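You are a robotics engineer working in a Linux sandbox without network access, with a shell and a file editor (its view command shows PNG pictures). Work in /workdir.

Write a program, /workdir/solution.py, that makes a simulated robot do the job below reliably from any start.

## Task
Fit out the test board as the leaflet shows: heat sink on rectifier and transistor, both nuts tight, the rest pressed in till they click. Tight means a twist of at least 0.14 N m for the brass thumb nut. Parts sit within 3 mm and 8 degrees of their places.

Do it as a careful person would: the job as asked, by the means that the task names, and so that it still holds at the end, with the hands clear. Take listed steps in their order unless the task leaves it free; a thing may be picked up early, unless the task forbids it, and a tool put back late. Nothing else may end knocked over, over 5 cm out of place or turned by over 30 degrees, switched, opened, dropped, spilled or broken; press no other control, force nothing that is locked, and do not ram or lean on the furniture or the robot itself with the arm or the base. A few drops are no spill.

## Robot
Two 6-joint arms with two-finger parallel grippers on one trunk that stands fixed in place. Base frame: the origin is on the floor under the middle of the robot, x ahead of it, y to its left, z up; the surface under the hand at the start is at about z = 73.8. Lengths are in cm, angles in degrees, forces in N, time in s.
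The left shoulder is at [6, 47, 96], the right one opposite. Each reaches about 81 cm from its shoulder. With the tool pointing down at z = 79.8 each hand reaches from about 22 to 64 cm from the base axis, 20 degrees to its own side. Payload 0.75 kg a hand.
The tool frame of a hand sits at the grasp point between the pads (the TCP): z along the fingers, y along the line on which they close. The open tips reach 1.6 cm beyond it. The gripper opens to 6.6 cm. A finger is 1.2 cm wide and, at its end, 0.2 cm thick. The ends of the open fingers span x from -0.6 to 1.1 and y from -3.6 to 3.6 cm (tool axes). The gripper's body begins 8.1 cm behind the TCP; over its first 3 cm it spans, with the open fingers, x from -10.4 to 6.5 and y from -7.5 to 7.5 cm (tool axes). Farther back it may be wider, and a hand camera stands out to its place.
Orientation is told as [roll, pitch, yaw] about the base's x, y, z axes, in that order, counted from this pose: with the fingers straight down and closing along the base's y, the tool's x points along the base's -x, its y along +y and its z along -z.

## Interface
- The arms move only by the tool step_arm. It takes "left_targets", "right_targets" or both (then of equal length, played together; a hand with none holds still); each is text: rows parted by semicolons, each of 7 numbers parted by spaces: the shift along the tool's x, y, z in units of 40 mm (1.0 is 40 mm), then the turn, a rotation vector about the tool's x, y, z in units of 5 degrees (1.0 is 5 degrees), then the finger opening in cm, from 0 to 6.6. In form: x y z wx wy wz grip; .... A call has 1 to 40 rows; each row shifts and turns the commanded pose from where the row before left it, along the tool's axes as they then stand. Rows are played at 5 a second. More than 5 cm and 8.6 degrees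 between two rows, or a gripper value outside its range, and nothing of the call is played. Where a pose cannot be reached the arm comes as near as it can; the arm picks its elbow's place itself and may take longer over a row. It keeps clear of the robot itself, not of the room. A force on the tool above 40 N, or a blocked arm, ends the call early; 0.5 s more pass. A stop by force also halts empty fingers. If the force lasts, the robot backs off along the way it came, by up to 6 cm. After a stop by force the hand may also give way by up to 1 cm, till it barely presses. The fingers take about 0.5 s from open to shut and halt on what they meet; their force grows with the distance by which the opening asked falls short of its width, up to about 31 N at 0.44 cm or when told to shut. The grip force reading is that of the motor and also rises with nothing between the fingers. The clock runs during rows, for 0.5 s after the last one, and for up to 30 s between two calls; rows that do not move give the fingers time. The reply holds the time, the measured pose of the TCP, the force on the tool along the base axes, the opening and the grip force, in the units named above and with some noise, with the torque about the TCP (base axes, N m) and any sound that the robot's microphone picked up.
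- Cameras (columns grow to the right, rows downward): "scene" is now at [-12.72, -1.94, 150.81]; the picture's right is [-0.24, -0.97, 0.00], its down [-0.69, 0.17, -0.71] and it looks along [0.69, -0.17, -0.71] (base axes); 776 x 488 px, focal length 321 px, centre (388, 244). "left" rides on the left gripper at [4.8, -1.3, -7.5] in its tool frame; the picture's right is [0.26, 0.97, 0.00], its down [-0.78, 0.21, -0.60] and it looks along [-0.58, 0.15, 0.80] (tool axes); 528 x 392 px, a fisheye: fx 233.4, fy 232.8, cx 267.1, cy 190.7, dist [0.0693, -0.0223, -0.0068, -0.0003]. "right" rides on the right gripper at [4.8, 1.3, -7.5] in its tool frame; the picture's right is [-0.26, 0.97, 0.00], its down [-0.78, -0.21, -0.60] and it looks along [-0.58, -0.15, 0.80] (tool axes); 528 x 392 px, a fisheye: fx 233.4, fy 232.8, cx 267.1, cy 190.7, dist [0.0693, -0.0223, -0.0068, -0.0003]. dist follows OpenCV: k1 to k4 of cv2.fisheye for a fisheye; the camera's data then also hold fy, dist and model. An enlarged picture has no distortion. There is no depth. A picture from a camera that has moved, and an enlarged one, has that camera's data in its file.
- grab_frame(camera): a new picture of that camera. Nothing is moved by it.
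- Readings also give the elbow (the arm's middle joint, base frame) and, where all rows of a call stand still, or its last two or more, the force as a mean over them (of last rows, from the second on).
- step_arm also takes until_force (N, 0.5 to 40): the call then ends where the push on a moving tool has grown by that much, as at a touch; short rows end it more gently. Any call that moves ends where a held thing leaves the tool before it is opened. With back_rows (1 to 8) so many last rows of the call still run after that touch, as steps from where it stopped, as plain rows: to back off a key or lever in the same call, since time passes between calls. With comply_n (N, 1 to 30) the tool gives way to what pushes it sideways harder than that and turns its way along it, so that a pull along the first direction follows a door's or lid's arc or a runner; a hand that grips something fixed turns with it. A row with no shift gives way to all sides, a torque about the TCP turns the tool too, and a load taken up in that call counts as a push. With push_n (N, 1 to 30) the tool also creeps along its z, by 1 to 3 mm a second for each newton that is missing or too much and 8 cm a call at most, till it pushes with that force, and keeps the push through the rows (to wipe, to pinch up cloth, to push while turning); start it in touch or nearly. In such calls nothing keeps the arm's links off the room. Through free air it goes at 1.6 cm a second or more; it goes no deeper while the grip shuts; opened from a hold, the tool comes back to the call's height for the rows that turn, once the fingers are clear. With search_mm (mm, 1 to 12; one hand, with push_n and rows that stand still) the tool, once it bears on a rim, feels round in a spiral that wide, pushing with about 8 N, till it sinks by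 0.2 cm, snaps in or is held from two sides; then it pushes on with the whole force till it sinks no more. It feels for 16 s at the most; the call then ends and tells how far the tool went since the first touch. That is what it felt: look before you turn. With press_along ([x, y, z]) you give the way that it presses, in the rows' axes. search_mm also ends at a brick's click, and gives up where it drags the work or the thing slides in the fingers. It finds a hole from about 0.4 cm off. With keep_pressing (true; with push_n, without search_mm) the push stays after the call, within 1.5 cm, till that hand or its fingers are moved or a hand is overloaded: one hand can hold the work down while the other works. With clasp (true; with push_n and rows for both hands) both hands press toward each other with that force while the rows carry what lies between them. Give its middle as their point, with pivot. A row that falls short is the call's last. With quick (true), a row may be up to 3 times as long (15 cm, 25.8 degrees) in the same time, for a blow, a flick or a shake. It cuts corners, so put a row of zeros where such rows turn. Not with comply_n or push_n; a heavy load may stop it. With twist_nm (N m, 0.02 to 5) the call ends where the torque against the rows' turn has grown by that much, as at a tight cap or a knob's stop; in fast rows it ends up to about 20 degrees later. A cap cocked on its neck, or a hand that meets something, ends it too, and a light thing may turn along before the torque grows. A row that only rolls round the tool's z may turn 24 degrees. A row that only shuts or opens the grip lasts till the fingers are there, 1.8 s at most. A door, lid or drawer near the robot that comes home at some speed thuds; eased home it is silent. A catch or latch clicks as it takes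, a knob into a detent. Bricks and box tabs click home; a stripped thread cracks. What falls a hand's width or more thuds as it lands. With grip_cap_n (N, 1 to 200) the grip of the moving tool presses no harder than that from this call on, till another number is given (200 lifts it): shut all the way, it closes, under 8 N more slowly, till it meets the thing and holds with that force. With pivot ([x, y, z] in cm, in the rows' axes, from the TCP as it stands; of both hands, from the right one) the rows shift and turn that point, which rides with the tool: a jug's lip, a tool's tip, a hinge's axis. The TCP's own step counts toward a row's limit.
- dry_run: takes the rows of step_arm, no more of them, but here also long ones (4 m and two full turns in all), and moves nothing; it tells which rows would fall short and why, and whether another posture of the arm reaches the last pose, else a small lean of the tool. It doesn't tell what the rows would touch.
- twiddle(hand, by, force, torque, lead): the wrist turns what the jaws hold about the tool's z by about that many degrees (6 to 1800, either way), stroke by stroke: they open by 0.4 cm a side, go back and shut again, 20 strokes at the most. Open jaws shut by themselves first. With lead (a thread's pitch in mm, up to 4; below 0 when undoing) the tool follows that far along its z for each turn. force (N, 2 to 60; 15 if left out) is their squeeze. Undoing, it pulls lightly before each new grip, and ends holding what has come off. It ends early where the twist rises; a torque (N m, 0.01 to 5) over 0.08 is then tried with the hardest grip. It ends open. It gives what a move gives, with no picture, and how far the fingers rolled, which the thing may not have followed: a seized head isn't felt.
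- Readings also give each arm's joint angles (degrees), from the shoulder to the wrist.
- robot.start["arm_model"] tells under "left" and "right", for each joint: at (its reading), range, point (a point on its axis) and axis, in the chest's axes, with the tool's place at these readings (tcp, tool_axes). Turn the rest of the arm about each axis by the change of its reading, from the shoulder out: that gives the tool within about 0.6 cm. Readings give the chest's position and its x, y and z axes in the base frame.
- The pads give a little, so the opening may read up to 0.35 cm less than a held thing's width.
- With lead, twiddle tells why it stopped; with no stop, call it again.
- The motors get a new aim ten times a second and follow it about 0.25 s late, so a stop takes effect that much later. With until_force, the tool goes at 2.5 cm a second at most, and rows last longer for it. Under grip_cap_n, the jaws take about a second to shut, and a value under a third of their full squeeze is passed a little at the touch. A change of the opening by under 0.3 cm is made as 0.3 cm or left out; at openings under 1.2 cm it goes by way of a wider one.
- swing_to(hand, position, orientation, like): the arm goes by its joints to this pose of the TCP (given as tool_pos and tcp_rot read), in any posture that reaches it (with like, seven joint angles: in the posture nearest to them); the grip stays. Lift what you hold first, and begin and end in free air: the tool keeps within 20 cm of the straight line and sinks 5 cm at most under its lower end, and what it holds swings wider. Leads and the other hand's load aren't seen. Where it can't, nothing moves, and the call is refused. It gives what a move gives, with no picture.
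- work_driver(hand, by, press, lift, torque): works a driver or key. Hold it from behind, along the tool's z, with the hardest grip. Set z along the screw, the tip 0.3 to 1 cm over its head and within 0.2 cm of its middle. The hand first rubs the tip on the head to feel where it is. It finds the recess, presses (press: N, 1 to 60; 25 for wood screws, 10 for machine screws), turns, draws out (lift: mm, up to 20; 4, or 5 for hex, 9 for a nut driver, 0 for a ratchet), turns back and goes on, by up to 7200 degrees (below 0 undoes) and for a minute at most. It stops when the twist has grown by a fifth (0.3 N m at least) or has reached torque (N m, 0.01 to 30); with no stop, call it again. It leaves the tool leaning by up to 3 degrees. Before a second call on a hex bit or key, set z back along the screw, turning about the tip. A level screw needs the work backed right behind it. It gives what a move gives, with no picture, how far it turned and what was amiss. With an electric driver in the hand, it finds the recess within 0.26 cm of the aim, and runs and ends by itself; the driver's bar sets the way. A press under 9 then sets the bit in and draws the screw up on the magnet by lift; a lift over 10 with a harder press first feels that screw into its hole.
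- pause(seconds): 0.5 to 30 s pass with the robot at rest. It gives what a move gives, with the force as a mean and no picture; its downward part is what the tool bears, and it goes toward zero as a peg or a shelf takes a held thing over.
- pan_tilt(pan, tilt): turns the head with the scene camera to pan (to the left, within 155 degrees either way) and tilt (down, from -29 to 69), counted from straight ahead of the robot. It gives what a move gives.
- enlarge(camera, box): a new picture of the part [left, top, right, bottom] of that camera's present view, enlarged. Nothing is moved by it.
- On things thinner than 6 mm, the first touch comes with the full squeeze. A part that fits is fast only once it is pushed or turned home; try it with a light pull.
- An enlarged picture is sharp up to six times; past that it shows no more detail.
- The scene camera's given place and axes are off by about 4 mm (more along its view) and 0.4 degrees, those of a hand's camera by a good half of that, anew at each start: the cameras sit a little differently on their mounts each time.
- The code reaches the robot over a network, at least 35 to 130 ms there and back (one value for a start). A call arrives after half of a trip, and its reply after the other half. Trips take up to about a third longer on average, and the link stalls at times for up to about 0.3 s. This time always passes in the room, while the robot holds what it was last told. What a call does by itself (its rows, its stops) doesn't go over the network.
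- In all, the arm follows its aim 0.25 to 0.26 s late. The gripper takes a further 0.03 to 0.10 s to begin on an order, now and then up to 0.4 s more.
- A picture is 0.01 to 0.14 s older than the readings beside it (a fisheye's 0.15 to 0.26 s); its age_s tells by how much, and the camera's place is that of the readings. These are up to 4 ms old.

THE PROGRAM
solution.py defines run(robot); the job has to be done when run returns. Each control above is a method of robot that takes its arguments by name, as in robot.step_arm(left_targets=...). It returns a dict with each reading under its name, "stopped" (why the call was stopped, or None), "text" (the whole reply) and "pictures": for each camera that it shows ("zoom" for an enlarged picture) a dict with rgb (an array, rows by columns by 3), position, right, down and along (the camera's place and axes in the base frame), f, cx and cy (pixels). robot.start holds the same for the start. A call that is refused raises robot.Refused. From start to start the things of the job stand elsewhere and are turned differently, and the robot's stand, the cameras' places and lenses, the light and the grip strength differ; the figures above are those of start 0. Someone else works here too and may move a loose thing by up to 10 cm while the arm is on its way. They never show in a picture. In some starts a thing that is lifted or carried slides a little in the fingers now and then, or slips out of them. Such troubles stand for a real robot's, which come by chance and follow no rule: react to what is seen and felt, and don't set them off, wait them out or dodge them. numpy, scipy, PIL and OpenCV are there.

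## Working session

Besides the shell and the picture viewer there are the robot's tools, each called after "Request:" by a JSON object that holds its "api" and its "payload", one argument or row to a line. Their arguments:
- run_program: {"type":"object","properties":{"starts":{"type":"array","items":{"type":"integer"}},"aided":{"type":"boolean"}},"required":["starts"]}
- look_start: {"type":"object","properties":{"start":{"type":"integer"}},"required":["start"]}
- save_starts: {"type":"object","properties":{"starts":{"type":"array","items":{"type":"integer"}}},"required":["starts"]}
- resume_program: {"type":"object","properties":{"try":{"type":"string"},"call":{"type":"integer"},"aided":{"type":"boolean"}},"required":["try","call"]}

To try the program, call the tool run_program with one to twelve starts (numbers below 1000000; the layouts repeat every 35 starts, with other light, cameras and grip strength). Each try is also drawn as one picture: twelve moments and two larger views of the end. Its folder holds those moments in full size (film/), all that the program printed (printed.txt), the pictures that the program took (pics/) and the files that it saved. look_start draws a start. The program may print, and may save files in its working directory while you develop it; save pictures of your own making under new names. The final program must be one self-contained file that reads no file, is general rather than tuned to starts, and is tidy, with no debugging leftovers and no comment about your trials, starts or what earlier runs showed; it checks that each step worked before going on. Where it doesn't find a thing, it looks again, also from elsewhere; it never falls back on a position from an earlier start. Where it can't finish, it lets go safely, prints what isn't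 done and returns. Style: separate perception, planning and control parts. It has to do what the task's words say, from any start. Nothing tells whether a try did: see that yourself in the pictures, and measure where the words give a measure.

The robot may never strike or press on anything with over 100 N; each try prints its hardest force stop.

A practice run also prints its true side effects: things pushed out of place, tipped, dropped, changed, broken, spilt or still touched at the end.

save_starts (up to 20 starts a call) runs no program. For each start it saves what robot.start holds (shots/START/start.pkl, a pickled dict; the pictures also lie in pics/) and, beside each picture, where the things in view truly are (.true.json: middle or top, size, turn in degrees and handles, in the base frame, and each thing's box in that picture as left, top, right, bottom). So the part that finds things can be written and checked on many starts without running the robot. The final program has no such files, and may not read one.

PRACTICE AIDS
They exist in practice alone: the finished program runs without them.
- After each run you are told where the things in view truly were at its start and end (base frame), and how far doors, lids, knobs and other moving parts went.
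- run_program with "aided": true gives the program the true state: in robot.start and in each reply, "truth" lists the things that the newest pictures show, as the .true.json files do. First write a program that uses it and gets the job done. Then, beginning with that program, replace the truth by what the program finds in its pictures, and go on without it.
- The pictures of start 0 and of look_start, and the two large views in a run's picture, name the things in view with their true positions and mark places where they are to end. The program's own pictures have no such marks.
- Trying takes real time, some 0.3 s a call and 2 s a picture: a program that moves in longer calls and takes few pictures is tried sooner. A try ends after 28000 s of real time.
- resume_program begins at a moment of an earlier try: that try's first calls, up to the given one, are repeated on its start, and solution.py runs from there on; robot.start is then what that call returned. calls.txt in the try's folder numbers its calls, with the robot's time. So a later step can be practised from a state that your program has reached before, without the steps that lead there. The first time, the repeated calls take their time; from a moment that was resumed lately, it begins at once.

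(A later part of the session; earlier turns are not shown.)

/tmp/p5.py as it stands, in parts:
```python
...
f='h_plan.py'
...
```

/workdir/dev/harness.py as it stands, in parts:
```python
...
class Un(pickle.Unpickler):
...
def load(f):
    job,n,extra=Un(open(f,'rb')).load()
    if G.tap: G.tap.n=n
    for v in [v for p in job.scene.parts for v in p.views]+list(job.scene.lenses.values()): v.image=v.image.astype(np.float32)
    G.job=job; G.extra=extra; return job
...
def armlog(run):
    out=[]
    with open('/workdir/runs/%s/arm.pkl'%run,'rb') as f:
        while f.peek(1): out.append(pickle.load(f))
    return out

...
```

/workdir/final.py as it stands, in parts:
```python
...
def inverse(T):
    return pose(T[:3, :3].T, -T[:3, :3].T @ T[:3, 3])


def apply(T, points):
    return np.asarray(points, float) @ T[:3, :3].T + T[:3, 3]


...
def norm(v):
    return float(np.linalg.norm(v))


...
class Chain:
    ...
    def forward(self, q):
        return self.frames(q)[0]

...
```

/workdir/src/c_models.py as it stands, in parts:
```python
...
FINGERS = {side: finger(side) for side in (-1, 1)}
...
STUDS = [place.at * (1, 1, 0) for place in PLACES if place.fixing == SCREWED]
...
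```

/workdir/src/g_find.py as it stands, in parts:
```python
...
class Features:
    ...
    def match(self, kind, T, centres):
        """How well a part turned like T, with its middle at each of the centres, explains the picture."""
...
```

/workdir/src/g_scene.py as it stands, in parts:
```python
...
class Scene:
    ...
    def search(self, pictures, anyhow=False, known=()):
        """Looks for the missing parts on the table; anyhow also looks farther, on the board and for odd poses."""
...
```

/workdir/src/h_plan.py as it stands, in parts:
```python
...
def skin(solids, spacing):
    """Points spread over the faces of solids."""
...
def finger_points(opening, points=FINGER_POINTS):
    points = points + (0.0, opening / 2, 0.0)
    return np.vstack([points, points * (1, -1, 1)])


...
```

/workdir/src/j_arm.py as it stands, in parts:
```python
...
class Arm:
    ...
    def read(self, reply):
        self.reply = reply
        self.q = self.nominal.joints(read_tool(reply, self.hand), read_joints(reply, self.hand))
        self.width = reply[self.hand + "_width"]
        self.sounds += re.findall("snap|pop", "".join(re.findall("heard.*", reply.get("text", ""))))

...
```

```bash
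cd /workdir && cat > dev/t2.py <<'E'
exec(open('/workdir/dev/lib.py').read())
import sys,re
rows=[]
for d in sorted(glob.glob('/workdir/runs/04[2-9]_start*')):
    if not os.path.exists(d+'/log.txt'): continue
    L=open(d+'/log.txt').read().split('\n'); cur=None
    for l in L:
        m=re.match(r'(\d+) plan (\w+) (\w+) (\w+) cost (\S+) w (\S+) lean (\d+) (\d+)',l)
        if m or ' plan ' in l or 'CHECKPOINT' in l:
            if cur and cur['ev']: rows.append(cur)
            cur=dict(run=os.path.basename(d),n=int(m[1]),kind=m[2],hand=m[3],cost=m[5],w=float(m[6]),lean=int(m[8]),ev=[]) if m and m[2] in('transistor','rectifier') and m[4]=='final' else None
        elif cur and re.match(r'\d+ +(peck|on |sink)',l) and 'true' in l:
            v=[float(x) for x in re.search(r'true \[(.*?)\]',l)[1].split()]
            cur['ev'].append((int(l.split()[0]),v))
for r in rows:
    c=[v[2] for n,v in r['ev'] if abs(v[0])<0.06 and abs(v[1])<0.06]
    if r['kind']=='transistor' or (c and min(c)>0.1):
        A=armlog(r['run']); n=r['ev'][-1][0]; a=[x for x in A if x['n']<=n][-1]
        job=load(sorted(glob.glob('/workdir/runs/%s/cp*.pkl'%r['run']),key=os.path.getsize)[0]) 
        T=inverse(job.rig.board)@job.rig.chains[a['hand']].forward(a['q']); pts=apply(T,finger_points(r['w'],skin(FINGERS[1][:1],0.15)))
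        s=STUDS[1]; d=np.linalg.norm(pts[:,:2]-s[:2],axis=1)-0.25; dz=pts[:,2]-2.6; dist=np.where(dz>0,np.hypot(np.maximum(d,0),dz),d)
        print(r['run'][:4]+r['run'][9:],r['n'],r['kind'][:4],r['hand'][0],r['cost'],r['w'],r['lean'],'n',len(r['ev']),'minz',min(v[2] for n,v in r['ev']),'centred',min(c) if c else None,'x_up %.2f'%T[2,0],'zdir',T[:2,2].round(1),'low %.2f stud %.2f'%(pts[:,2].min(),dist.min()))
E
OMP_NUM_THREADS=1 python3 dev/t2.py
```

```text
042_1 46 tran l 4.0 4.2 40 n 5 minz 0.04 centred 0.14 x_up -0.63 zdir [0.30 0.50] low 0.56 stud 1.41
042_11 84 tran l 1.7 3.6 10 n 3 minz 0.04 centred 0.04 x_up 0.16 zdir [0.00 0.20] low 0.45 stud 0.43
042_12 82 tran l 3.2 3.6 40 n 3 minz 0.04 centred 0.04 x_up 0.65 zdir [-0.00  0.60] low 0.50 stud 0.72
042_18 80 tran l 1.6 2.4 5 n 4 minz 0.04 centred 0.04 x_up 0.08 zdir [ 0.10 -0.00] low 0.58 stud 2.89
042_2 46 tran l 7.5 4.2 50 n 3 minz 0.04 centred 0.04 x_up -0.78 zdir [0.40 0.60] low 0.49 stud 1.54
042_6 85 tran l 2.8 3.6 40 n 3 minz 0.04 centred 0.04 x_up 0.65 zdir [0.00 0.60] low 0.50 stud 1.03
042_7 68 tran l 1.6 3.6 0 n 3 minz 0.04 centred 0.04 x_up -0.01 zdir [-0.00 -0.00] low 0.68 stud 0.65
042_8 65 tran r 8.0 3.6 50 n 4 minz 0.24 centred None x_up -0.77 zdir [-0.10  0.80] low 0.60 stud 0.95
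042_9 55 tran l 4.3 4.2 45 n 4 minz 0.04 centred 0.04 x_up -0.71 zdir [0.40 0.60] low 0.69 stud 1.31
044_385 59 rect l 2.3 2.8 30 n 3 minz 0.04 centred 0.14 x_up 0.50 zdir [-0.00  0.50] low 0.39 stud 5.02
044_385 84 tran l 3.1 3.6 40 n 6 minz 0.04 centred 0.04 x_up 0.64 zdir [0.00 0.60] low 0.74 stud 0.75
044_388 86 tran l 1.9 3.6 20 n 3 minz 0.04 centred 0.04 x_up 0.35 zdir [0.00 0.30] low 0.39 stud 0.56
044_389 59 rect l 1.8 2.8 20 n 3 minz 0.04 centred 0.14 x_up 0.35 zdir [0.00 0.30] low 0.42 stud 5.09
044_389 85 tran l 2.4 3.6 35 n 27 minz 0.34 centred 0.34 x_up 0.58 zdir [0.00 0.60] low 0.47 stud 0.90
044_389 147 tran l 2.6 3.6 35 n 20 minz 0.24 centred 0.24 x_up -0.58 zdir [0.00 0.60] low 0.50 stud 0.74
044_390 48 rect l 2.6 2.8 35 n 6 minz 0.14 centred 0.14 x_up 0.57 zdir [ 0.60 -0.00] low 0.40 stud 7.56
044_390 79 tran l 1.9 2.4 20 n 3 minz 0.04 centred 0.04 x_up 0.34 zdir [0.30 0.00] low 0.59 stud 3.00
044_392 69 tran l 1.6 3.6 0 n 3 minz 0.04 centred 0.04 x_up 0.01 zdir [-0.00  0.00] low 0.59 stud 0.46
044_395 70 tran r 1.7 2.4 15 n 3 minz 0.04 centred 0.04 x_up -0.27 zdir [-0.30  0.00] low 0.61 stud 2.30
044_398 192 tran l 3.2 2.4 40 n 3 minz 0.04 centred 0.04 x_up 0.64 zdir [ 0.60 -0.00] low 0.56 stud 4.11
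044_399 100 tran l 2.0 2.4 20 n 3 minz 0.04 centred 0.04 x_up 0.35 zdir [0.30 0.00] low 0.54 stud 3.03
044_400 46 tran l 6.9 4.2 50 n 1 minz 1.14 centred None x_up -0.77 zdir [0.40 0.60] low 1.69 stud 1.31
044_401 64 tran l 1.6 3.6 0 n 4 minz 0.04 centred 0.04 x_up -0.03 zdir [ 0.00 -0.00] low 0.61 stud 0.67
044_402 71 tran l 1.6 3.6 10 n 3 minz 0.04 centred 0.04 x_up 0.18 zdir [-0.00  0.20] low 0.59 stud 0.47
044_404 70 tran l 1.6 3.6 0 n 4 minz 0.04 centred 0.04 x_up 0.00 zdir [-0.00  0.00] low 0.75 stud 0.59
045_392 70 tran l 1.6 3.6 0 n 3 minz 0.04 centred 0.04 x_up -0.03 zdir [-0.00 -0.00] low 0.54 stud 0.45
045_398 86 tran l 3.3 2.4 35 n 4 minz 0.04 centred 0.04 x_up 0.58 zdir [ 0.60 -0.00] low 0.51 stud 4.27
045_399 85 tran l 2.0 2.4 20 n 3 minz 0.04 centred 0.04 x_up 0.33 zdir [0.30 0.00] low 0.44 stud 3.12
045_400 46 tran l 7.3 4.2 50 n 3 minz 0.14 centred 0.14 x_up -0.77 zdir [0.40 0.60] low 0.57 stud 1.38
045_404 73 tran l 1.6 3.6 0 n 3 minz 0.04 centred 0.04 x_up 0.01 zdir [-0.00  0.00] low 0.75 stud 0.59
045_421 46 tran l 4.5 4.2 40 n 17 minz 0.34 centred 0.44 x_up -0.68 zdir [0.40 0.60] low 1.82 stud 1.34
045_421 105 tran l 4.6 4.2 40 n 21 minz 0.34 centred 0.34 x_up 0.65 zdir [0.40 0.50] low 0.98 stud 0.97
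045_421 181 rect l 2.7 2.8 40 n 24 minz 0.24 centred 0.24 x_up 0.65 zdir [-0.00  0.60] low 0.72 stud 5.67
045_421 279 tran l 5.2 4.2 35 n 3 minz 0.04 centred 0.04 x_up 0.58 zdir [0.30 0.50] low 0.50 stud 1.32
045_422 58 tran l 7.2 4.2 55 n 21 minz 0.34 centred 0.34 x_up -0.83 zdir [0.50 0.70] low 0.69 stud 1.46
045_422 116 tran l 8.6 4.2 52 n 4 minz 0.14 centred 0.14 x_up -0.79 zdir [0.50 0.60] low 0.51 stud 1.26
045_426 84 tran l 2.7 3.6 40 n 3 minz 0.04 centred 0.04 x_up 0.65 zdir [-0.00  0.60] low 0.58 stud 0.90
045_428 71 tran r 7.7 3.6 50 n 3 minz 0.14 centred 0.14 x_up -0.78 zdir [-0.10  0.80] low 0.53 stud 1.26
045_429 41 tran l 5.8 3.6 50 n 5 minz 0.04 centred 0.04 x_up -0.78 zdir [-0.00  0.80] low 0.70 stud 1.22
045_435 76 tran l 8.1 4.2 50 n 8 minz 0.14 centred 0.14 x_up -0.77 zdir [0.40 0.60] low 0.57 stud 1.20
045_436 65 tran l 1.6 3.6 0 n 3 minz 0.04 centred 0.04 x_up 0.00 zdir [-0.00  0.00] low 0.65 stud 0.65
047_455 62 rect l 2.3 2.8 30 n 6 minz 0.14 centred 0.14 x_up 0.50 zdir [-0.00  0.50] low 0.31 stud 5.01
047_455 91 tran l 3.1 3.6 40 n 9 minz 0.04 centred 0.04 x_up 0.66 zdir [0.00 0.70] low 0.62 stud 0.79
047_457 48 tran l 8.2 4.2 52 n 5 minz 0.04 centred 0.04 x_up -0.79 zdir [0.50 0.60] low 0.64 stud 1.33
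047_457 85 rect l 6.7 2.8 50 n 15 minz 0.24 centred 0.24 x_up -0.77 zdir [0.00 0.80] low 0.53 stud 5.70
047_458 88 tran l 1.9 3.6 20 n 5 minz 0.04 centred 0.04 x_up 0.34 zdir [0.00 0.30] low 0.54 stud 0.63
047_459 64 rect l 1.8 2.8 20 n 14 minz 0.24 centred 0.24 x_up 0.34 zdir [-0.00  0.30] low 0.29 stud 5.04
047_459 106 tran l 2.4 3.6 35 n 26 minz 0.34 centred 0.34 x_up 0.59 zdir [0.00 0.60] low 0.34 stud 0.66
047_459 174 tran l 2.6 3.6 35 n 14 minz 0.24 centred 0.24 x_up -0.58 zdir [0.00 0.60] low 0.45 stud 0.73
047_460 50 rect l 2.5 2.8 35 n 27 minz 0.34 centred 0.34 x_up 0.57 zdir [0.60 0.00] low 0.55 stud 7.44
047_460 118 rect l 1.6 2.8 10 n 3 minz 0.14 centred 0.14 x_up 0.17 zdir [0.00 0.20] low 0.57 stud 5.06
047_460 142 tran l 2.0 2.4 20 n 4 minz 0.04 centred 0.04 x_up 0.34 zdir [0.30 0.00] low 0.51 stud 3.10
047_464 43 tran l 5.6 3.6 50 n 5 minz 0.04 centred 0.04 x_up -0.78 zdir [-0.00  0.80] low 0.43 stud 1.35
047_465 71 tran r 1.7 2.4 15 n 3 minz 0.04 centred 0.04 x_up -0.28 zdir [-0.30 -0.00] low 0.64 stud 2.30
047_466 60 rect l 2.4 2.8 35 n 3 minz 0.14 centred 0.14 x_up 0.58 zdir [ 0.60 -0.00] low 0.54 stud 7.29
047_466 90 tran l 1.7 3.6 10 n 5 minz 0.04 centred 0.04 x_up 0.18 zdir [-0.00  0.20] low 0.61 stud 0.56
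047_467 84 tran l 3.1 3.6 40 n 4 minz 0.04 centred 0.04 x_up 0.65 zdir [0.00 0.60] low 0.74 stud 0.79
047_472 76 tran l 1.6 3.6 10 n 3 minz 0.14 centred 0.14 x_up 0.13 zdir [-0.00  0.10] low 0.45 stud 0.51
047_473 86 tran l 1.6 2.4 5 n 3 minz 0.04 centred 0.04 x_up 0.09 zdir [0.10 0.00] low 0.51 stud 2.98
047_474 47 rect l 3.3 2.8 30 n 30 minz 0.24 centred 0.24 x_up 0.50 zdir [ 0.50 -0.00] low 0.62 stud 8.34
047_474 180 rect l 1.8 2.8 20 n 21 minz 0.34 centred 0.34 x_up -0.34 zdir [0.30 0.00] low 0.65 stud 7.30
047_474 240 rect l 1.8 2.8 20 n 28 minz 0.34 centred 0.34 x_up -0.34 zdir [0.00 0.30] low 0.72 stud 5.14
047_474 329 tran l 1.6 3.6 0 n 4 minz 0.04 centred 0.04 x_up -0.03 zdir [-0.00 -0.00] low 0.56 stud 0.54
049_400 48 tran l 7.2 4.2 50 n 34 minz 0.14 centred 0.14 x_up -0.78 zdir [0.40 0.70] low 0.64 stud 1.33
049_400 137 tran l 7.5 4.2 50 n 35 minz 0.04 centred 0.04 x_up -0.77 zdir [0.40 0.60] low 0.76 stud 1.36
049_400 250 tran l 8.0 4.2 47 n 49 minz 0.14 centred 0.14 x_up 0.72 zdir [0.40 0.60] low 0.56 stud 1.43
049_457 48 tran l 9.0 4.2 52 n 60 minz 0.04 centred 0.04 x_up -0.75 zdir [0.40 0.60] low 0.70 stud 1.65
049_457 215 rect l 6.7 2.8 50 n 133 minz 0.14 centred 0.14 x_up -0.72 zdir [0.10 0.70] low 0.53 stud 5.77
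049_457 488 rect l 6.7 2.8 50 n 26 minz 0.24 centred 0.24 x_up -0.77 zdir [0.00 0.80] low 0.62 stud 5.91
049_457 550 rect l 6.4 2.8 50 n 3 minz 0.14 centred 0.14 x_up 0.77 zdir [0.00 0.80] low 0.54 stud 5.76
049_459 195 tran l 2.4 3.6 35 n 308 minz 0.34 centred 0.34 x_up 0.59 zdir [0.00 0.60] low 0.46 stud 0.16
049_459 662 tran l 2.6 3.6 35 n 26 minz 0.24 centred 0.24 x_up -0.58 zdir [0.00 0.60] low 0.50 stud 0.77
049_459 722 tran l 3.4 3.6 30 n 4 minz 0.04 centred 0.04 x_up 0.50 zdir [0.00 0.50] low 0.67 stud 0.76
049_474 202 tran l 1.6 3.6 0 n 58 minz 0.04 centred 0.04 x_up -0.00 zdir [-0.00 -0.00] low 0.60 stud 0.59
```

```bash
cd /workdir && cat > dev/t3.py <<'E'
exec(open('/workdir/dev/lib.py').read())
import sys,re
rows=[]
for d in sorted(glob.glob('/workdir/runs/04[4-9]_start*')):
    if not os.path.exists(d+'/log.txt'): continue
    L=open(d+'/log.txt').read().split('\n'); cur=None
    for l in L:
        m=re.match(r'(\d+) plan (\w+) (\w+) (\w+) cost (\S+) w (\S+) lean (\d+) (\d+)',l)
        if m or ' plan ' in l or 'CHECKPOINT' in l:
            if cur and cur['ev']: rows.append(cur)
            cur=dict(run=os.path.basename(d),n=int(m[1]),kind=m[2],hand=m[3],cost=m[5],w=float(m[6]),lean=int(m[8]),ev=[]) if m and m[2] in('transistor','rectifier') and m[4]=='final' else None
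        elif cur and re.match(r'\d+ +(peck|on |sink)',l) and 'true' in l:
            v=[float(x) for x in re.search(r'true \[(.*?)\]',l)[1].split()]
            cur['ev'].append((int(l.split()[0]),v))
out=[]
for r in rows:
    c=[v[2] for n,v in r['ev'] if abs(v[0])<0.11 and abs(v[1])<0.11]
    fs=[f for f in sorted(glob.glob('/workdir/runs/%s/dump/hand*.pkl'%r['run'])) if r['n']<int(f[-8:-4])<=r['ev'][-1][0]]
    if len(fs)<2 or not c: continue
    (view,kind,grip,tool),_=Un(open(fs[1],'rb')).load()
    P=apply(inverse(grip),np.array([[x,s*r['w']/2,1.6] for x in (-0.16,0.72) for s in (1,-1)]))
    up=inverse(grip)[2,:3]
    out.append((P[:,2].min(),min(c),r['run'][:4]+r['run'][9:],r['n'],r['kind'][:4],r['w'],r['lean'],'xup %.2f'%up[0],len(r['ev'])))
for o in sorted(out)[:48]: print('%.2f'%o[0],*o[1:])
print(len(out),[(round(o[0],2),o[1],o[6]) for o in sorted(out)[48:] if o[1]>0.1])
E
OMP_NUM_THREADS=1 python3 dev/t3.py
```

```text
0.34 0.24 049_459 662 tran 3.6 35 xup -0.57 26
0.35 0.34 047_460 50 rect 2.8 35 xup 0.57 27
0.38 0.34 047_474 180 rect 2.8 20 xup -0.35 21
0.40 0.24 047_459 174 tran 3.6 35 xup -0.57 14
0.41 0.04 047_472 48 rect 2.8 30 xup 0.50 7
0.42 0.24 044_389 147 tran 3.6 35 xup -0.57 20
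0.43 0.14 044_390 48 rect 2.8 35 xup 0.57 6
0.44 0.34 045_422 58 tran 4.2 55 xup -0.82 21
0.45 0.04 045_435 116 rect 2.8 50 xup -0.76 7
0.46 0.14 047_455 62 rect 2.8 30 xup 0.50 6
0.47 0.14 045_400 46 tran 4.2 50 xup -0.76 3
0.48 0.24 049_457 488 rect 2.8 50 xup -0.76 26
0.48 0.34 044_389 85 tran 3.6 35 xup 0.58 27
0.48 0.14 049_457 215 rect 2.8 50 xup -0.77 133
0.49 0.04 044_385 59 rect 2.8 30 xup 0.50 3
0.50 0.04 044_388 86 tran 3.6 20 xup 0.34 3
0.50 0.34 049_459 195 tran 3.6 35 xup 0.57 308
0.51 0.34 047_474 120 rect 2.8 20 xup 0.34 21
0.52 0.14 049_400 48 tran 4.2 50 xup -0.77 34
0.52 0.14 047_466 60 rect 2.8 35 xup 0.58 3
0.52 0.34 047_474 240 rect 2.8 20 xup -0.35 28
0.52 0.24 047_474 47 rect 2.8 30 xup 0.50 30
0.52 0.04 045_400 81 rect 2.8 50 xup -0.77 5
0.53 0.14 049_457 550 rect 2.8 50 xup 0.77 3
0.54 0.24 047_457 85 rect 2.8 50 xup -0.77 15
0.54 0.34 047_459 106 tran 3.6 35 xup 0.58 26
0.55 0.04 045_428 41 rect 3.9 55 xup -0.82 9
0.55 0.24 047_459 64 rect 2.8 20 xup 0.34 14
0.56 0.14 045_422 116 tran 4.2 52 xup -0.77 4
0.57 0.04 045_399 85 tran 2.4 20 xup 0.34 3
0.58 0.04 045_398 86 tran 2.4 35 xup 0.57 4
0.59 0.04 047_460 142 tran 2.4 20 xup 0.34 4
0.59 0.04 045_421 279 tran 4.2 35 xup 0.57 3
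0.59 0.04 044_399 100 tran 2.4 20 xup 0.35 3
0.60 0.14 049_400 250 tran 4.2 47 xup 0.71 49
0.60 0.04 047_464 43 tran 3.6 50 xup -0.77 5
0.61 0.04 047_458 88 tran 3.6 20 xup 0.34 5
0.61 0.04 044_399 59 rect 2.8 10 xup 0.17 4
0.61 0.04 044_402 45 rect 2.8 30 xup 0.50 5
0.62 0.14 045_428 71 tran 3.6 50 xup -0.77 3
0.62 0.04 047_467 58 rect 2.8 25 xup 0.43 3
0.62 0.04 045_399 58 rect 2.8 10 xup 0.17 3
0.63 0.04 044_390 79 tran 2.4 20 xup 0.35 3
0.63 0.04 044_388 55 rect 2.8 20 xup 0.35 4
0.64 0.04 045_392 70 tran 3.6 0 xup 0.00 3
0.64 0.04 044_389 59 rect 2.8 20 xup 0.34 3
0.64 0.04 049_400 422 rect 2.8 50 xup -0.77 86
0.64 0.14 047_472 76 tran 3.6 10 xup 0.18 3
96 [(np.float64(0.7), 0.34, 40), (np.float64(0.7), 0.14, 50), (np.float64(0.71), 0.14, 10), (np.float64(0.8), 0.34, 40), (np.float64(0.85), 0.24, 40)]
```

```bash
cd /workdir && cat > dev/t4.py <<'E'
exec(open('/workdir/dev/lib.py').read())
import sys,re,collections
rows=[]
for d in sorted(glob.glob('/workdir/runs/04[57]_start*')):
    if not os.path.exists(d+'/log.txt'): continue
    L=open(d+'/log.txt').read().split('\n'); cur=None
    for l in L:
        m=re.match(r'(\d+) plan ([a-z ]+) (left|right) (\w+) cost (\S+) w (\S+) lean (\d+) (\d+)',l)
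        if cur and 'MISHAP' in l: cur['mis']=l.split('MISHAP')[1].split('[')[0][-28:]
        if m or 'CHECKPOINT' in l:
            if cur and cur['ev']: rows.append(cur)
            cur=dict(run=os.path.basename(d),n=int(m[1]),kind=m[2],hand=m[3],cost=m[5],w=float(m[6]),lean=int(m[8]),ev=[],top=0,mis='',pecks=0) if m and m[2] not in('transistor','rectifier','nut','heat sink') and m[4]=='final' else None
        elif cur and re.match(r'\d+ +(peck|on |sink)',l):
            cur['ev'].append(int(l.split()[0])); cur['pecks']+=' peck' in l
        elif cur and re.match(r'\d+ +top',l): cur['top']+=1
out=[]
for r in rows:
    fs=[f for f in sorted(glob.glob('/workdir/runs/%s/dump/hand*.pkl'%r['run'])) if r['n']<int(f[-8:-4])<=r['ev'][-1]]
    if len(fs)<2: continue
    (view,kind,grip,tool),_=Un(open(fs[1],'rb')).load()
    P=apply(inverse(grip),np.array([[x,s*r['w']/2,1.6] for x in (-0.16,0.72) for s in (1,-1)]))
    out.append((P[:,2].min()-0.59,r['top'],r['pecks'],r['mis'],r['run'][:4]+r['run'][9:],r['n'],r['kind'],r['w'],r['lean']))
for lo,hi in ((-1,0),(0,.1),(.1,.2),(.2,.3),(.3,.4),(.4,.6),(.6,1),(1,9)):
    s=[o for o in out if lo<=o[0]<hi]
    if s: print(lo,hi,len(s),'top %.2f pecks %.1f mishap %.2f'%(np.mean([o[1]>0 for o in s]),np.mean([o[2] for o in s]),np.mean([bool(o[3]) for o in s])),dict(collections.Counter(o[6][:6] for o in s)) if hi<=.4 else '')
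for o in sorted(out):
    if o[3] or o[2]>6: print('%.2f'%o[0],*o[1:])
E
OMP_NUM_THREADS=1 python3 dev/t4.py; grep -n "BOARD_BODIES\|\.wall()" src/*.py; grep -n "def ramp" -A4 src/a_geom.py; cat src/j_arm.py | sed -n 1,158p
```

```text
0 0.1 6 top 0.50 pecks 4.0 mishap 0.17 {'fuse c': 2, 'relay': 1, 'contro': 3}
0.1 0.2 20 top 0.15 pecks 1.9 mishap 0.00 {'fuse c': 7, 'purple': 3, 'yellow': 2, 'contro': 4, 'buzzer': 4}
0.2 0.3 38 top 0.00 pecks 1.2 mishap 0.00 {'purple': 12, 'relay': 2, 'fuse c': 2, 'buzzer': 8, 'yellow': 12, 'contro': 2}
0.3 0.4 44 top 0.05 pecks 1.8 mishap 0.00 {'yellow': 7, 'buzzer': 8, 'blue c': 12, 'contro': 3, 'purple': 8, 'fuse c': 1, 'relay': 4, 'black ': 1}
0.4 0.6 100 top 0.06 pecks 1.7 mishap 0.00 
0.6 1 73 top 0.03 pecks 2.1 mishap 0.04 
1 9 25 top 0.00 pecks 3.8 mishap 0.12 
0.07 0 18 ay didn't go into its place  047_459 1157 relay 1.7 40
0.14 0 8  045_421 1093 control card 4.4 50
0.25 0 7  045_392 863 relay 1.7 45
0.30 1 7  045_422 1332 control card 4.4 35
0.41 0 8  047_464 1031 black capacitor 3.6 60
0.42 0 7  045_429 1367 yellow capacitor 2.6 50
0.57 1 8  045_398 929 control card 4.4 5
0.62 0 14 ard isn't seen in its place  045_429 1448 control card 4.4 15
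0.81 0 18 or didn't go into its place  047_474 841 black capacitor 3.6 0
0.85 0 14 oesn't go down in its place  045_392 993 control card 4.4 0
1.02 0 7  047_473 493 choke 3.0 45
1.02 0 7  045_400 947 choke 3.0 55
1.05 0 18 ke didn't go into its place  047_464 841 choke 3.3 55
1.09 0 18 ke didn't go into its place  045_435 1014 choke 3.0 55
1.12 0 18 ke didn't go into its place  047_455 814 choke 3.0 50
src/c_models.py:317:BOARD_BODIES = ([block((*BOARD_FRAME, 2.0), -UP)] + [place.wall() for place in SOCKETS]
src/g_scene.py:81:        bodies += [(self.rig.board, BOARD_BODIES, -0.03)]
src/h_plan.py:40:        bodies = [apply(board, body.corners) for body in BOARD_BODIES + BAG]


# =============================================================================================
# Control: one arm
# =============================================================================================

class Arm:
    """Moves an arm by rows, leading each joint by what friction, weight and a wanted push take away.

    What is still missed at the end of a free move goes into a bias, which holds near that place.
    """

    PLAY = np.array([0.28, 0.27, 0.40, 0.12, 0.13, 0.30])
    PLAY_UNDER_WEIGHT = np.array([0.0, 0.064, 0.0, 0.0, 0.0, 0.0])
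    SAG = np.array([0.0, 0.16, 0.15, 0.8, 0.5, 0.0])
    GIVE = np.array([0.6, 0.21, 0.21, 1.12, 0.54, 1.4])

    def __init__(self, robot, rig, hand):
        self.robot, self.hand = robot, hand
        self.chain, self.nominal = rig.chains[hand], rig.nominal[hand]
        self.opening = FULL_OPENING
        self.bias, self.doubt = np.zeros(6), 3.0
        self.play_of_joints = self.PLAY.copy()
        self.sounds, self.astray, self.calls = [], False, 0
        self.read(robot.start)
        self.command = self.nominal.forward(self.q)

    def read(self, reply):
        self.reply = reply
        self.q = self.nominal.joints(read_tool(reply, self.hand), read_joints(reply, self.hand))
        self.width = reply[self.hand + "_width"]
        self.sounds += re.findall("snap|pop", "".join(re.findall("heard.*", reply.get("text", ""))))

    @property
    def tool(self):
        return self.chain.forward(self.q)

    @property
    def heard_click(self):
        """Whether a catch has taken, and not let go again, since the list of sounds was last emptied."""
        return self.sounds[-1:] == ["snap"]

    def aim(self, q, way=0.0, load=0.0):
        """The command that takes the joints to q, coming this way (per joint 1, -1, or 0 to rest there)."""
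        weight = self.chain.weight(q)
        play = self.play_of_joints + self.PLAY_UNDER_WEIGHT * abs(weight)
        aim = q + way * play - self.SAG * weight + self.GIVE * load
        return nudged(self.nominal.forward(np.clip(aim, self.nominal.low, self.nominal.high)), self.bias)

    def swing(self, q):
        """A move by the joints through free air, after which the commanded pose is known exactly."""
        self.bias, self.doubt = np.zeros(6), 3.0
        T = self.aim(q)
        angles = Rotation.from_matrix(T[:3, :3] @ TOOL_DOWN).as_euler("xyz", degrees=True)
        self.read(self.robot.swing_to(hand=self.hand, position=T[:3, 3].tolist(), orientation=angles.tolist(),
                                      like=np.insert(q, 2, 0.0).tolist()))
        self.command, self.astray, self.calls = T, False, 0

    def play(self, aims, openings=None, **options):
        """Sends commanded poses as rows."""
        openings = [self.opening] * len(aims) if openings is None else openings
        rows, last = [], self.command
        for aim, opening in zip(aims, openings):
            start, step = last, difference(aim, last)
            count = 1 + int(max(norm(step[:3]) / 4.6, norm(step[3:]) / 8.2))
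            for i in range(count):
                between = nudged(start, step * (i + 1) / count)
                relative = inverse(last) @ between
                rows.append((between, np.r_[relative[:3, 3] / 4, to_rotvec(relative[:3, :3]) / 5, opening]))
                last = between
        for first in range(0, len(rows), 40):
            batch = rows[first:first + 40]
            text = ";".join(" ".join("%.5f" % value for value in row) for _, row in batch)
            self.read(self.robot.step_arm(**{self.hand + "_targets": text}, **options))
            self.command, self.opening, self.calls = batch[-1][0], batch[-1][1][6], self.calls + 1
            trouble = self.reply["stopped"] or "".join(re.findall("out of reach.*", self.reply["text"]))
            if trouble:
                self.command, self.astray = self.nominal.forward(self.q), True
                raise (Slip if "left the tool" in trouble else Mishap)(f"the {self.hand} arm stopped: {trouble}")

    def aims(self, path, loads=None):
        """Commands for joint postures, one a row, each with the torques that the joints are to give."""
        aims, last, way = [], self.q, np.zeros(6)
        for i, q in enumerate(path):
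            moving = np.abs(q - last) > 0.03
            way, last = np.where(moving, np.sign(q - last), way), np.where(moving, q, last)
            aims.append(self.aim(q, way, 0.0 if loads is None else loads[i]))
        return aims

    def follow(self, path, opening=None, familiar=False):
        """Goes through joint postures and comes to rest at the last, in free air; a new opening is taken halfway.

        familiar tells that the bias was learnt there.
        """
        path = [self.chain.eased(q) for q in path]
        goal = self.nominal.forward(path[-1])
        change = difference(goal, self.nominal.forward(self.q))
        distance = 0.0 if familiar else norm(change[:3]) + norm(change[3:]) / 3
        self.bias *= max(0.0, 1 - distance / 60)
        self.doubt = min(3.0, self.doubt + (0.1 if familiar else 0.03) + (distance / 12) ** 2)
        aims = self.aims(path)
        aims += aims[-1:] * 2 + [self.aim(path[-1])]
        self.play(aims, [self.opening if opening is None or 2 * i < len(path) else opening for i in range(len(aims))])
        self.learn_play(*self.nominal.posture(np.array(aims[-2:]))[:, 0])
        gain = self.doubt / (self.doubt + 1)
        self.bias += gain * np.clip(difference(goal, self.nominal.forward(self.q)), -0.6, 0.6)
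        self.doubt *= 1 - gain

    def close_in(self, tool):
        """Corrects the way to a pose till the fingertips are there or stand on something; tells their miss."""
        miss, before = apply(self.tool, TIP) - apply(tool, TIP), 1.1
        for _ in range(4):
            if norm(miss) < 0.17 or miss[2] > max(0.3, before - 0.06):
                break
            self.follow(self.line(tool))
            miss, before = apply(self.tool, TIP) - apply(tool, TIP), miss[2]
        return miss

    def learn_play(self, leading, resting):
        """Learns the waist's play from how far it stayed behind the last command that led it."""
        if abs(leading - resting) > 0.05:
            behind = np.clip(np.sign(leading - resting) * (leading - self.q[0]), 0.1, 0.5)
            self.play_of_joints[0] += 0.08 * (behind - self.play_of_joints[0])

    def bear_down(self, path, force, rows=3, kept=0.0):
        """Goes through joint postures, keeping one downward push at the fingertips, and then builds up another."""
        path = [self.chain.eased(q) for q in path]
        forces = np.r_[np.full(len(path), kept), np.linspace(kept, force, rows + 1)[1:], force]
        self.play(self.aims(path + path[-1:] * (rows + 1), np.outer(forces, self.chain.torques(path[-1], 1.0))))

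    def line(self, *poses, step=0.5, start=None):
        """Postures along straight ways through tool poses."""
        tools, start = [], self.tool if start is None else start
        for T in poses:
            change = difference(T, start)
            count = max(1, math.ceil(max(norm(change[:3]), norm(change[3:]) / 4) / step))
            tools += [nudged(start, change * (i + 1) / count) for i in range(count)]
            start = T
        path = self.chain.posture(np.array(tools))
        if not np.isfinite(path).all():
            raise Mishap("a pose is out of reach")
        return path

    def rise(self, height):
        self.follow(self.line(shifted(self.tool, UP * height)))

    def relax(self):
        """Takes all push off the tool where it stands."""
        self.play([self.aim(self.q)] * 2)

    def regain(self):
        """After a stop, whose commanded pose isn't told, rises into free air and takes up a known one."""
        if self.astray:
            self.rise(4.0)
            self.swing(self.chain.posture(shifted(self.tool, UP)))

    def set_fingers(self, opening, **options):
        self.play([self.command] * 3, [opening] * 3, **options)
```

```bash
cd /workdir && for x in "047_start464 841 875" "045_start435 1014 1046" "047_start455 814 846" "047_start474 841 870"; do set -- $x; echo == $1; grep -v -E "^[0-9]+ +<|board (left|right|scene)|flat|examine" runs/$1/log.txt | awk -v a=$2 -v b=$3 '$1>=a && $1<=b' | cut -c1-150 | head -19; done
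```

```text
== 047_start464
841 plan choke right final cost 5.4 w 3.3 lean 55 55 room 23 5
844 arrive [ 0.03 -0.12 -0.10] [-0.20 -0.04 -0.27]
845 width 8.0 3.23 3.27 7.3
846 width 200.0 3.16 3.27 33.1
848 in hand [-0.13 -0.01 -0.09 -0.00 -0.02 -0.03] sup 0.92 len 23.6
850 in hand [-0.13 -0.01 -0.09 -0.02  0.11 -0.06] sup 0.92 len 23.4
851 on board choke [ 0.01  0.03 -0.01  0.09  0.11  0.27] sd [0.04 0.08 0.02] sup 0.92 len 23.5 true [0.00 0.00 1.44] yaw 91 tilt 0
852  rim [-0.20  0.40] -> [0.03 0.06] z -0.03 true [-0.50  0.30  0.64] yaw 90 tilt 0
853  peck [0.00 0.00] -> [ 0.04 -0.02] drop 0.00 [ 0.57  0.09 -0.24] true [-0.30 -0.20  0.64] yaw 90 tilt 0
854  peck [-0.16 -0.04] -> [-0.17 -0.07] drop 0.02 [ 0.16 -0.28 -0.10] true [-0.50 -0.20  0.64] yaw 90 tilt 0
855  peck [0.16 0.08] -> [0.22 0.03] drop 0.07 [ 0.33  0.09 -0.07] true [-0.10 -0.10  0.54] yaw 90 tilt 0
856  peck [-0.04  0.08] -> [0.08 0.09] drop 0.03 [ 0.19 -0.23  0.04] true [-0.20 -0.10  0.64] yaw 90 tilt 0
857  peck [-0.16  0.00] -> [-0.20 -0.05] drop 0.03 [ 0.19 -0.03  0.07] true [-0.50 -0.20  0.64] yaw 90 tilt 0
858  peck [-0.08  0.08] -> [-0.17  0.22] drop 0.02 [0.36 0.01 0.20] true [-0.50  0.10  0.64] yaw 90 tilt 0
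860 in hand [-0.13 -0.03 -0.05 -0.03 -0.09 -0.21] sup 0.92 len 22.9
861 on board choke [ 0.01  0.02  0.01 -0.01  0.10  0.30] sd [0.04 0.08 0.02] sup 0.92 len 23.5 true [-0.30 -0.40  1.34] yaw 90 tilt 1
862  rim [-0.20  0.40] -> [0.07 0.04] z -0.00 true [-0.40  0.20  0.64] yaw 90 tilt 0
863  peck [-0.04  0.00] -> [0.02 0.01] drop -0.01 [ 0.19 -0.20  0.21] true [-0.30 -0.20  0.64] yaw 90 tilt 0
864  peck [-0.16 -0.04] -> [-0.08 -0.06] drop -0.03 [ 0.24  0.00 -0.07] true [-0.40 -0.30  0.64] yaw 90 tilt 0
== 045_start435
1014 plan choke right final cost 3.6 w 3.0 lean 41 55 room 12 5
1018 arrive [-0.04  0.06 -0.02] [ 0.10 -0.02  0.04]
1019 width 8.0 2.95 3.0 6.2
1020 width 200.0 2.88 3.0 31.4
1022 in hand [ 0.06  0.02 -0.05  0.04 -0.02  0.03] sup 0.96 len 18.7
1024 in hand [ 0.06  0.03 -0.06  0.02  0.06  0.12] sup 0.96 len 18.7
1025 on board choke [-0.00 -0.04  0.01 -0.07  0.00 -0.15] sd [0.03 0.09 0.03] sup 0.96 len 18.7 true [-0.20 -0.30  1.24] yaw 90 tilt 1
1026  rim [-0.00  0.45] -> [0.20 0.21] z 0.01 true [0.00 0.60 0.64] yaw 90 tilt 1
1027  peck [-0.04  0.00] -> [0.13 0.04] drop 0.11 [ 0.46 -0.39  0.16] true [-0.10  0.00  0.54] yaw 90 tilt 1
1028   on [ 0.16 -0.09] drop 0.10 true [-0.10 -0.10  0.54] yaw 91 tilt 1
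1029  peck [-0.08  0.00] -> [-0.13  0.31] drop -0.14 [ 0.21 -0.57  0.50] true [-0.40  0.30  0.74] yaw 91 tilt 4
1030  peck [-0.08  0.00] -> [-0.02  0.04] drop -0.08 [ 0.31 -0.45  0.28] true [-0.30  0.00  0.74] yaw 90 tilt 4
1031  peck [-0.20  0.00] -> [-0.32  0.09] drop -0.09 [ 0.42 -0.45  0.36] true [-0.60  0.10  0.74] yaw 91 tilt 4
1032  peck [-0.12  0.00] -> [-0.20  0.12] drop -0.09 [ 0.54 -0.47  0.40] true [-0.50  0.10  0.74] yaw 91 tilt 4
1033  peck [-0.08 -0.04] -> [-0.16 -0.07] drop -0.09 [ 0.36 -0.10  0.05] true [-0.40 -0.10  0.74] yaw 90 tilt 4
1035 in hand [ 0.03  0.04  0.11 -0.06 -0.34  0.64] sup 0.87 len 18.2
1036 on board choke [-0.02  0.01  0.00  0.08  0.56 -0.13] sd [0.04 0.10 0.03] sup 0.87 len 18.3 true [-0.20  0.00  1.14] yaw 90 tilt 3
1037  rim [-0.00  0.45] -> [-0.00  0.30] z 0.01 true [-0.50  0.70  0.64] yaw 91 tilt 3
1038  peck [-0.04  0.00] -> [0.05 0.18] drop 0.01 [ 0.51 -0.36  0.34] true [-0.40  0.20  0.64] yaw 91 tilt 3
== 047_start455
814 plan choke right final cost 3.9 w 3.0 lean 46 50 room 29 3
818 arrive [ 0.04 -0.07  0.05] [-0.07 -0.24 -0.00]
819 width 8.0 2.92 3.0 7.9
820 width 200.0 2.85 3.0 31.0
823 in hand [ 0.05  0.03  0.15 -0.00  4.99 -0.24] sup 0.90 len 17.0
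825 in hand [-0.02  0.02  0.02  0.02 -0.04 -0.04] sup 0.86 len 16.9
826 on board choke [ 0.02  0.01 -0.04 -0.18 -0.07 -0.02] sd [0.05 0.04 0.12] sup 0.87 len 17.0 true [-0.10 -0.10  1.34] yaw 90 tilt 4
827  rim [-0.01 -0.45] -> [0.17 0.14] z -0.08 true [ 0.00 -0.40  0.64] yaw 90 tilt 4
828  peck [0.00 0.00] -> [0.02 0.01] drop 0.11 [ 0.38 -0.22 -0.09] true [-0.10  0.00  0.54] yaw 90 tilt 4
829   on [0.05 0.03] drop 0.11 true [-0.10  0.00  0.54] yaw 90 tilt 4
830  peck [-0.04 -0.04] -> [-0.01  0.01] drop 0.11 [ 0.43 -0.43  0.05] true [-0.20  0.00  0.54] yaw 90 tilt 4
831   on [0.00 0.01] drop 0.11 true [-0.20  0.00  0.54] yaw 90 tilt 4
832  peck [-0.04 -0.08] -> [-0.03 -0.06] drop 0.13 [ 0.42 -0.25  0.02] true [-0.20 -0.10  0.54] yaw 90 tilt 4
833   on [-0.03  0.01] drop 0.11 true [-0.20  0.00  0.54] yaw 90 tilt 4
834  peck [ 0.00 -0.12] -> [0.01 0.06] drop 0.02 [ 0.65 -0.31  0.37] true [-0.10  0.00  0.64] yaw 90 tilt 4
835  peck [-0.04 -0.12] -> [-0.11 -0.03] drop 0.10 [ 0.49 -0.07 -0.05] true [-0.30 -0.10  0.54] yaw 90 tilt 4
836   on [ 0.03 -0.01] drop 0.12 true [-0.10  0.00  0.54] yaw 90 tilt 4
837  peck [-0.08 -0.12] -> [-0.17 -0.03] drop 0.11 [ 0.54 -0.03  0.33] true [-0.30 -0.10  0.54] yaw 90 tilt 5
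838   on [-0.07 -0.04] drop 0.13 true [-0.20 -0.10  0.54] yaw 90 tilt 4
== 047_start474
841 plan black capacitor left final cost 1.5 w 3.6 lean 0 0 room 32 31
844 arrive [-0.04  0.08 -0.08] [0.19 0.07 0.16]
845 width 8.0 3.55 3.6 5.8
846 width 200.0 3.47 3.6 31.5
849 in hand [ 0.00 -0.01  0.01  0.01 -0.25 -0.14] sup 0.96 len 12.6
851 in hand [ 0.02 -0.00 -0.00  0.03 -0.02  0.06] sup 0.96 len 12.6
852 on board black capacitor [ 0.01 -0.04 -0.09  0.28  0.15 -0.07] sd [0.04 0.02 0.03] sup 0.88 len 20.5 true [-0.10 -0.10  1.24] yaw 90 tilt 1
853  rim [-0.00 -0.45] -> [-0.07  0.11] z -0.35 true [ 0.20 -0.30  0.64] yaw 90 tilt 1
854  rim [-0.00 -0.45] -> [0.01 0.01] z -0.36 true [ 0.30 -0.40  0.64] yaw 90 tilt 0
855  peck [-0.08 -0.04] -> [-0.19  0.00] drop 0.11 [ 0.01  0.03 -0.34] true [0.10 0.10 0.44] yaw 90 tilt 1
856   on [-0.20 -0.02] drop 0.12 true [0.10 0.00 0.44] yaw 90 tilt 1
857  peck [-0.04 -0.04] -> [ 0.07 -0.11] drop 0.00 [-0.22 -0.40 -0.10] true [0.30 0.00 0.64] yaw 90 tilt 0
858  peck [-0.04  0.00] -> [ 0.05 -0.02] drop 0.02 [-0.27 -0.28  0.10] true [0.30 0.00 0.64] yaw 90 tilt 0
859  peck [-0.08  0.00] -> [-0.20  0.02] drop 0.12 [ 0.01 -0.33 -0.02] true [0.10 0.10 0.44] yaw 90 tilt 0
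860   on [-0.19 -0.00] drop 0.13 true [0.10 0.00 0.44] yaw 90 tilt 1
861  peck [-0.04  0.04] -> [-0.01 -0.03] drop -0.00 [-0.11 -0.35 -0.12] true [0.20 0.00 0.64] yaw 90 tilt 0
862  peck [-0.04  0.16] -> [-0.13  0.24] drop 0.01 [-0.17 -0.14 -0.10] true [0.10 0.30 0.64] yaw 90 tilt 0
864 in hand [ 0.00 -0.01  0.00  0.00 -0.15 -0.08] sup 0.96 len 12.6
865 on board black capacitor [ 0.01 -0.01 -0.04  1.05  0.20  0.25] sd [0.03 0.02 0.03] sup 0.86 len 21.0 true [0.20 0.00 1.64] yaw 90 tilt 0
```

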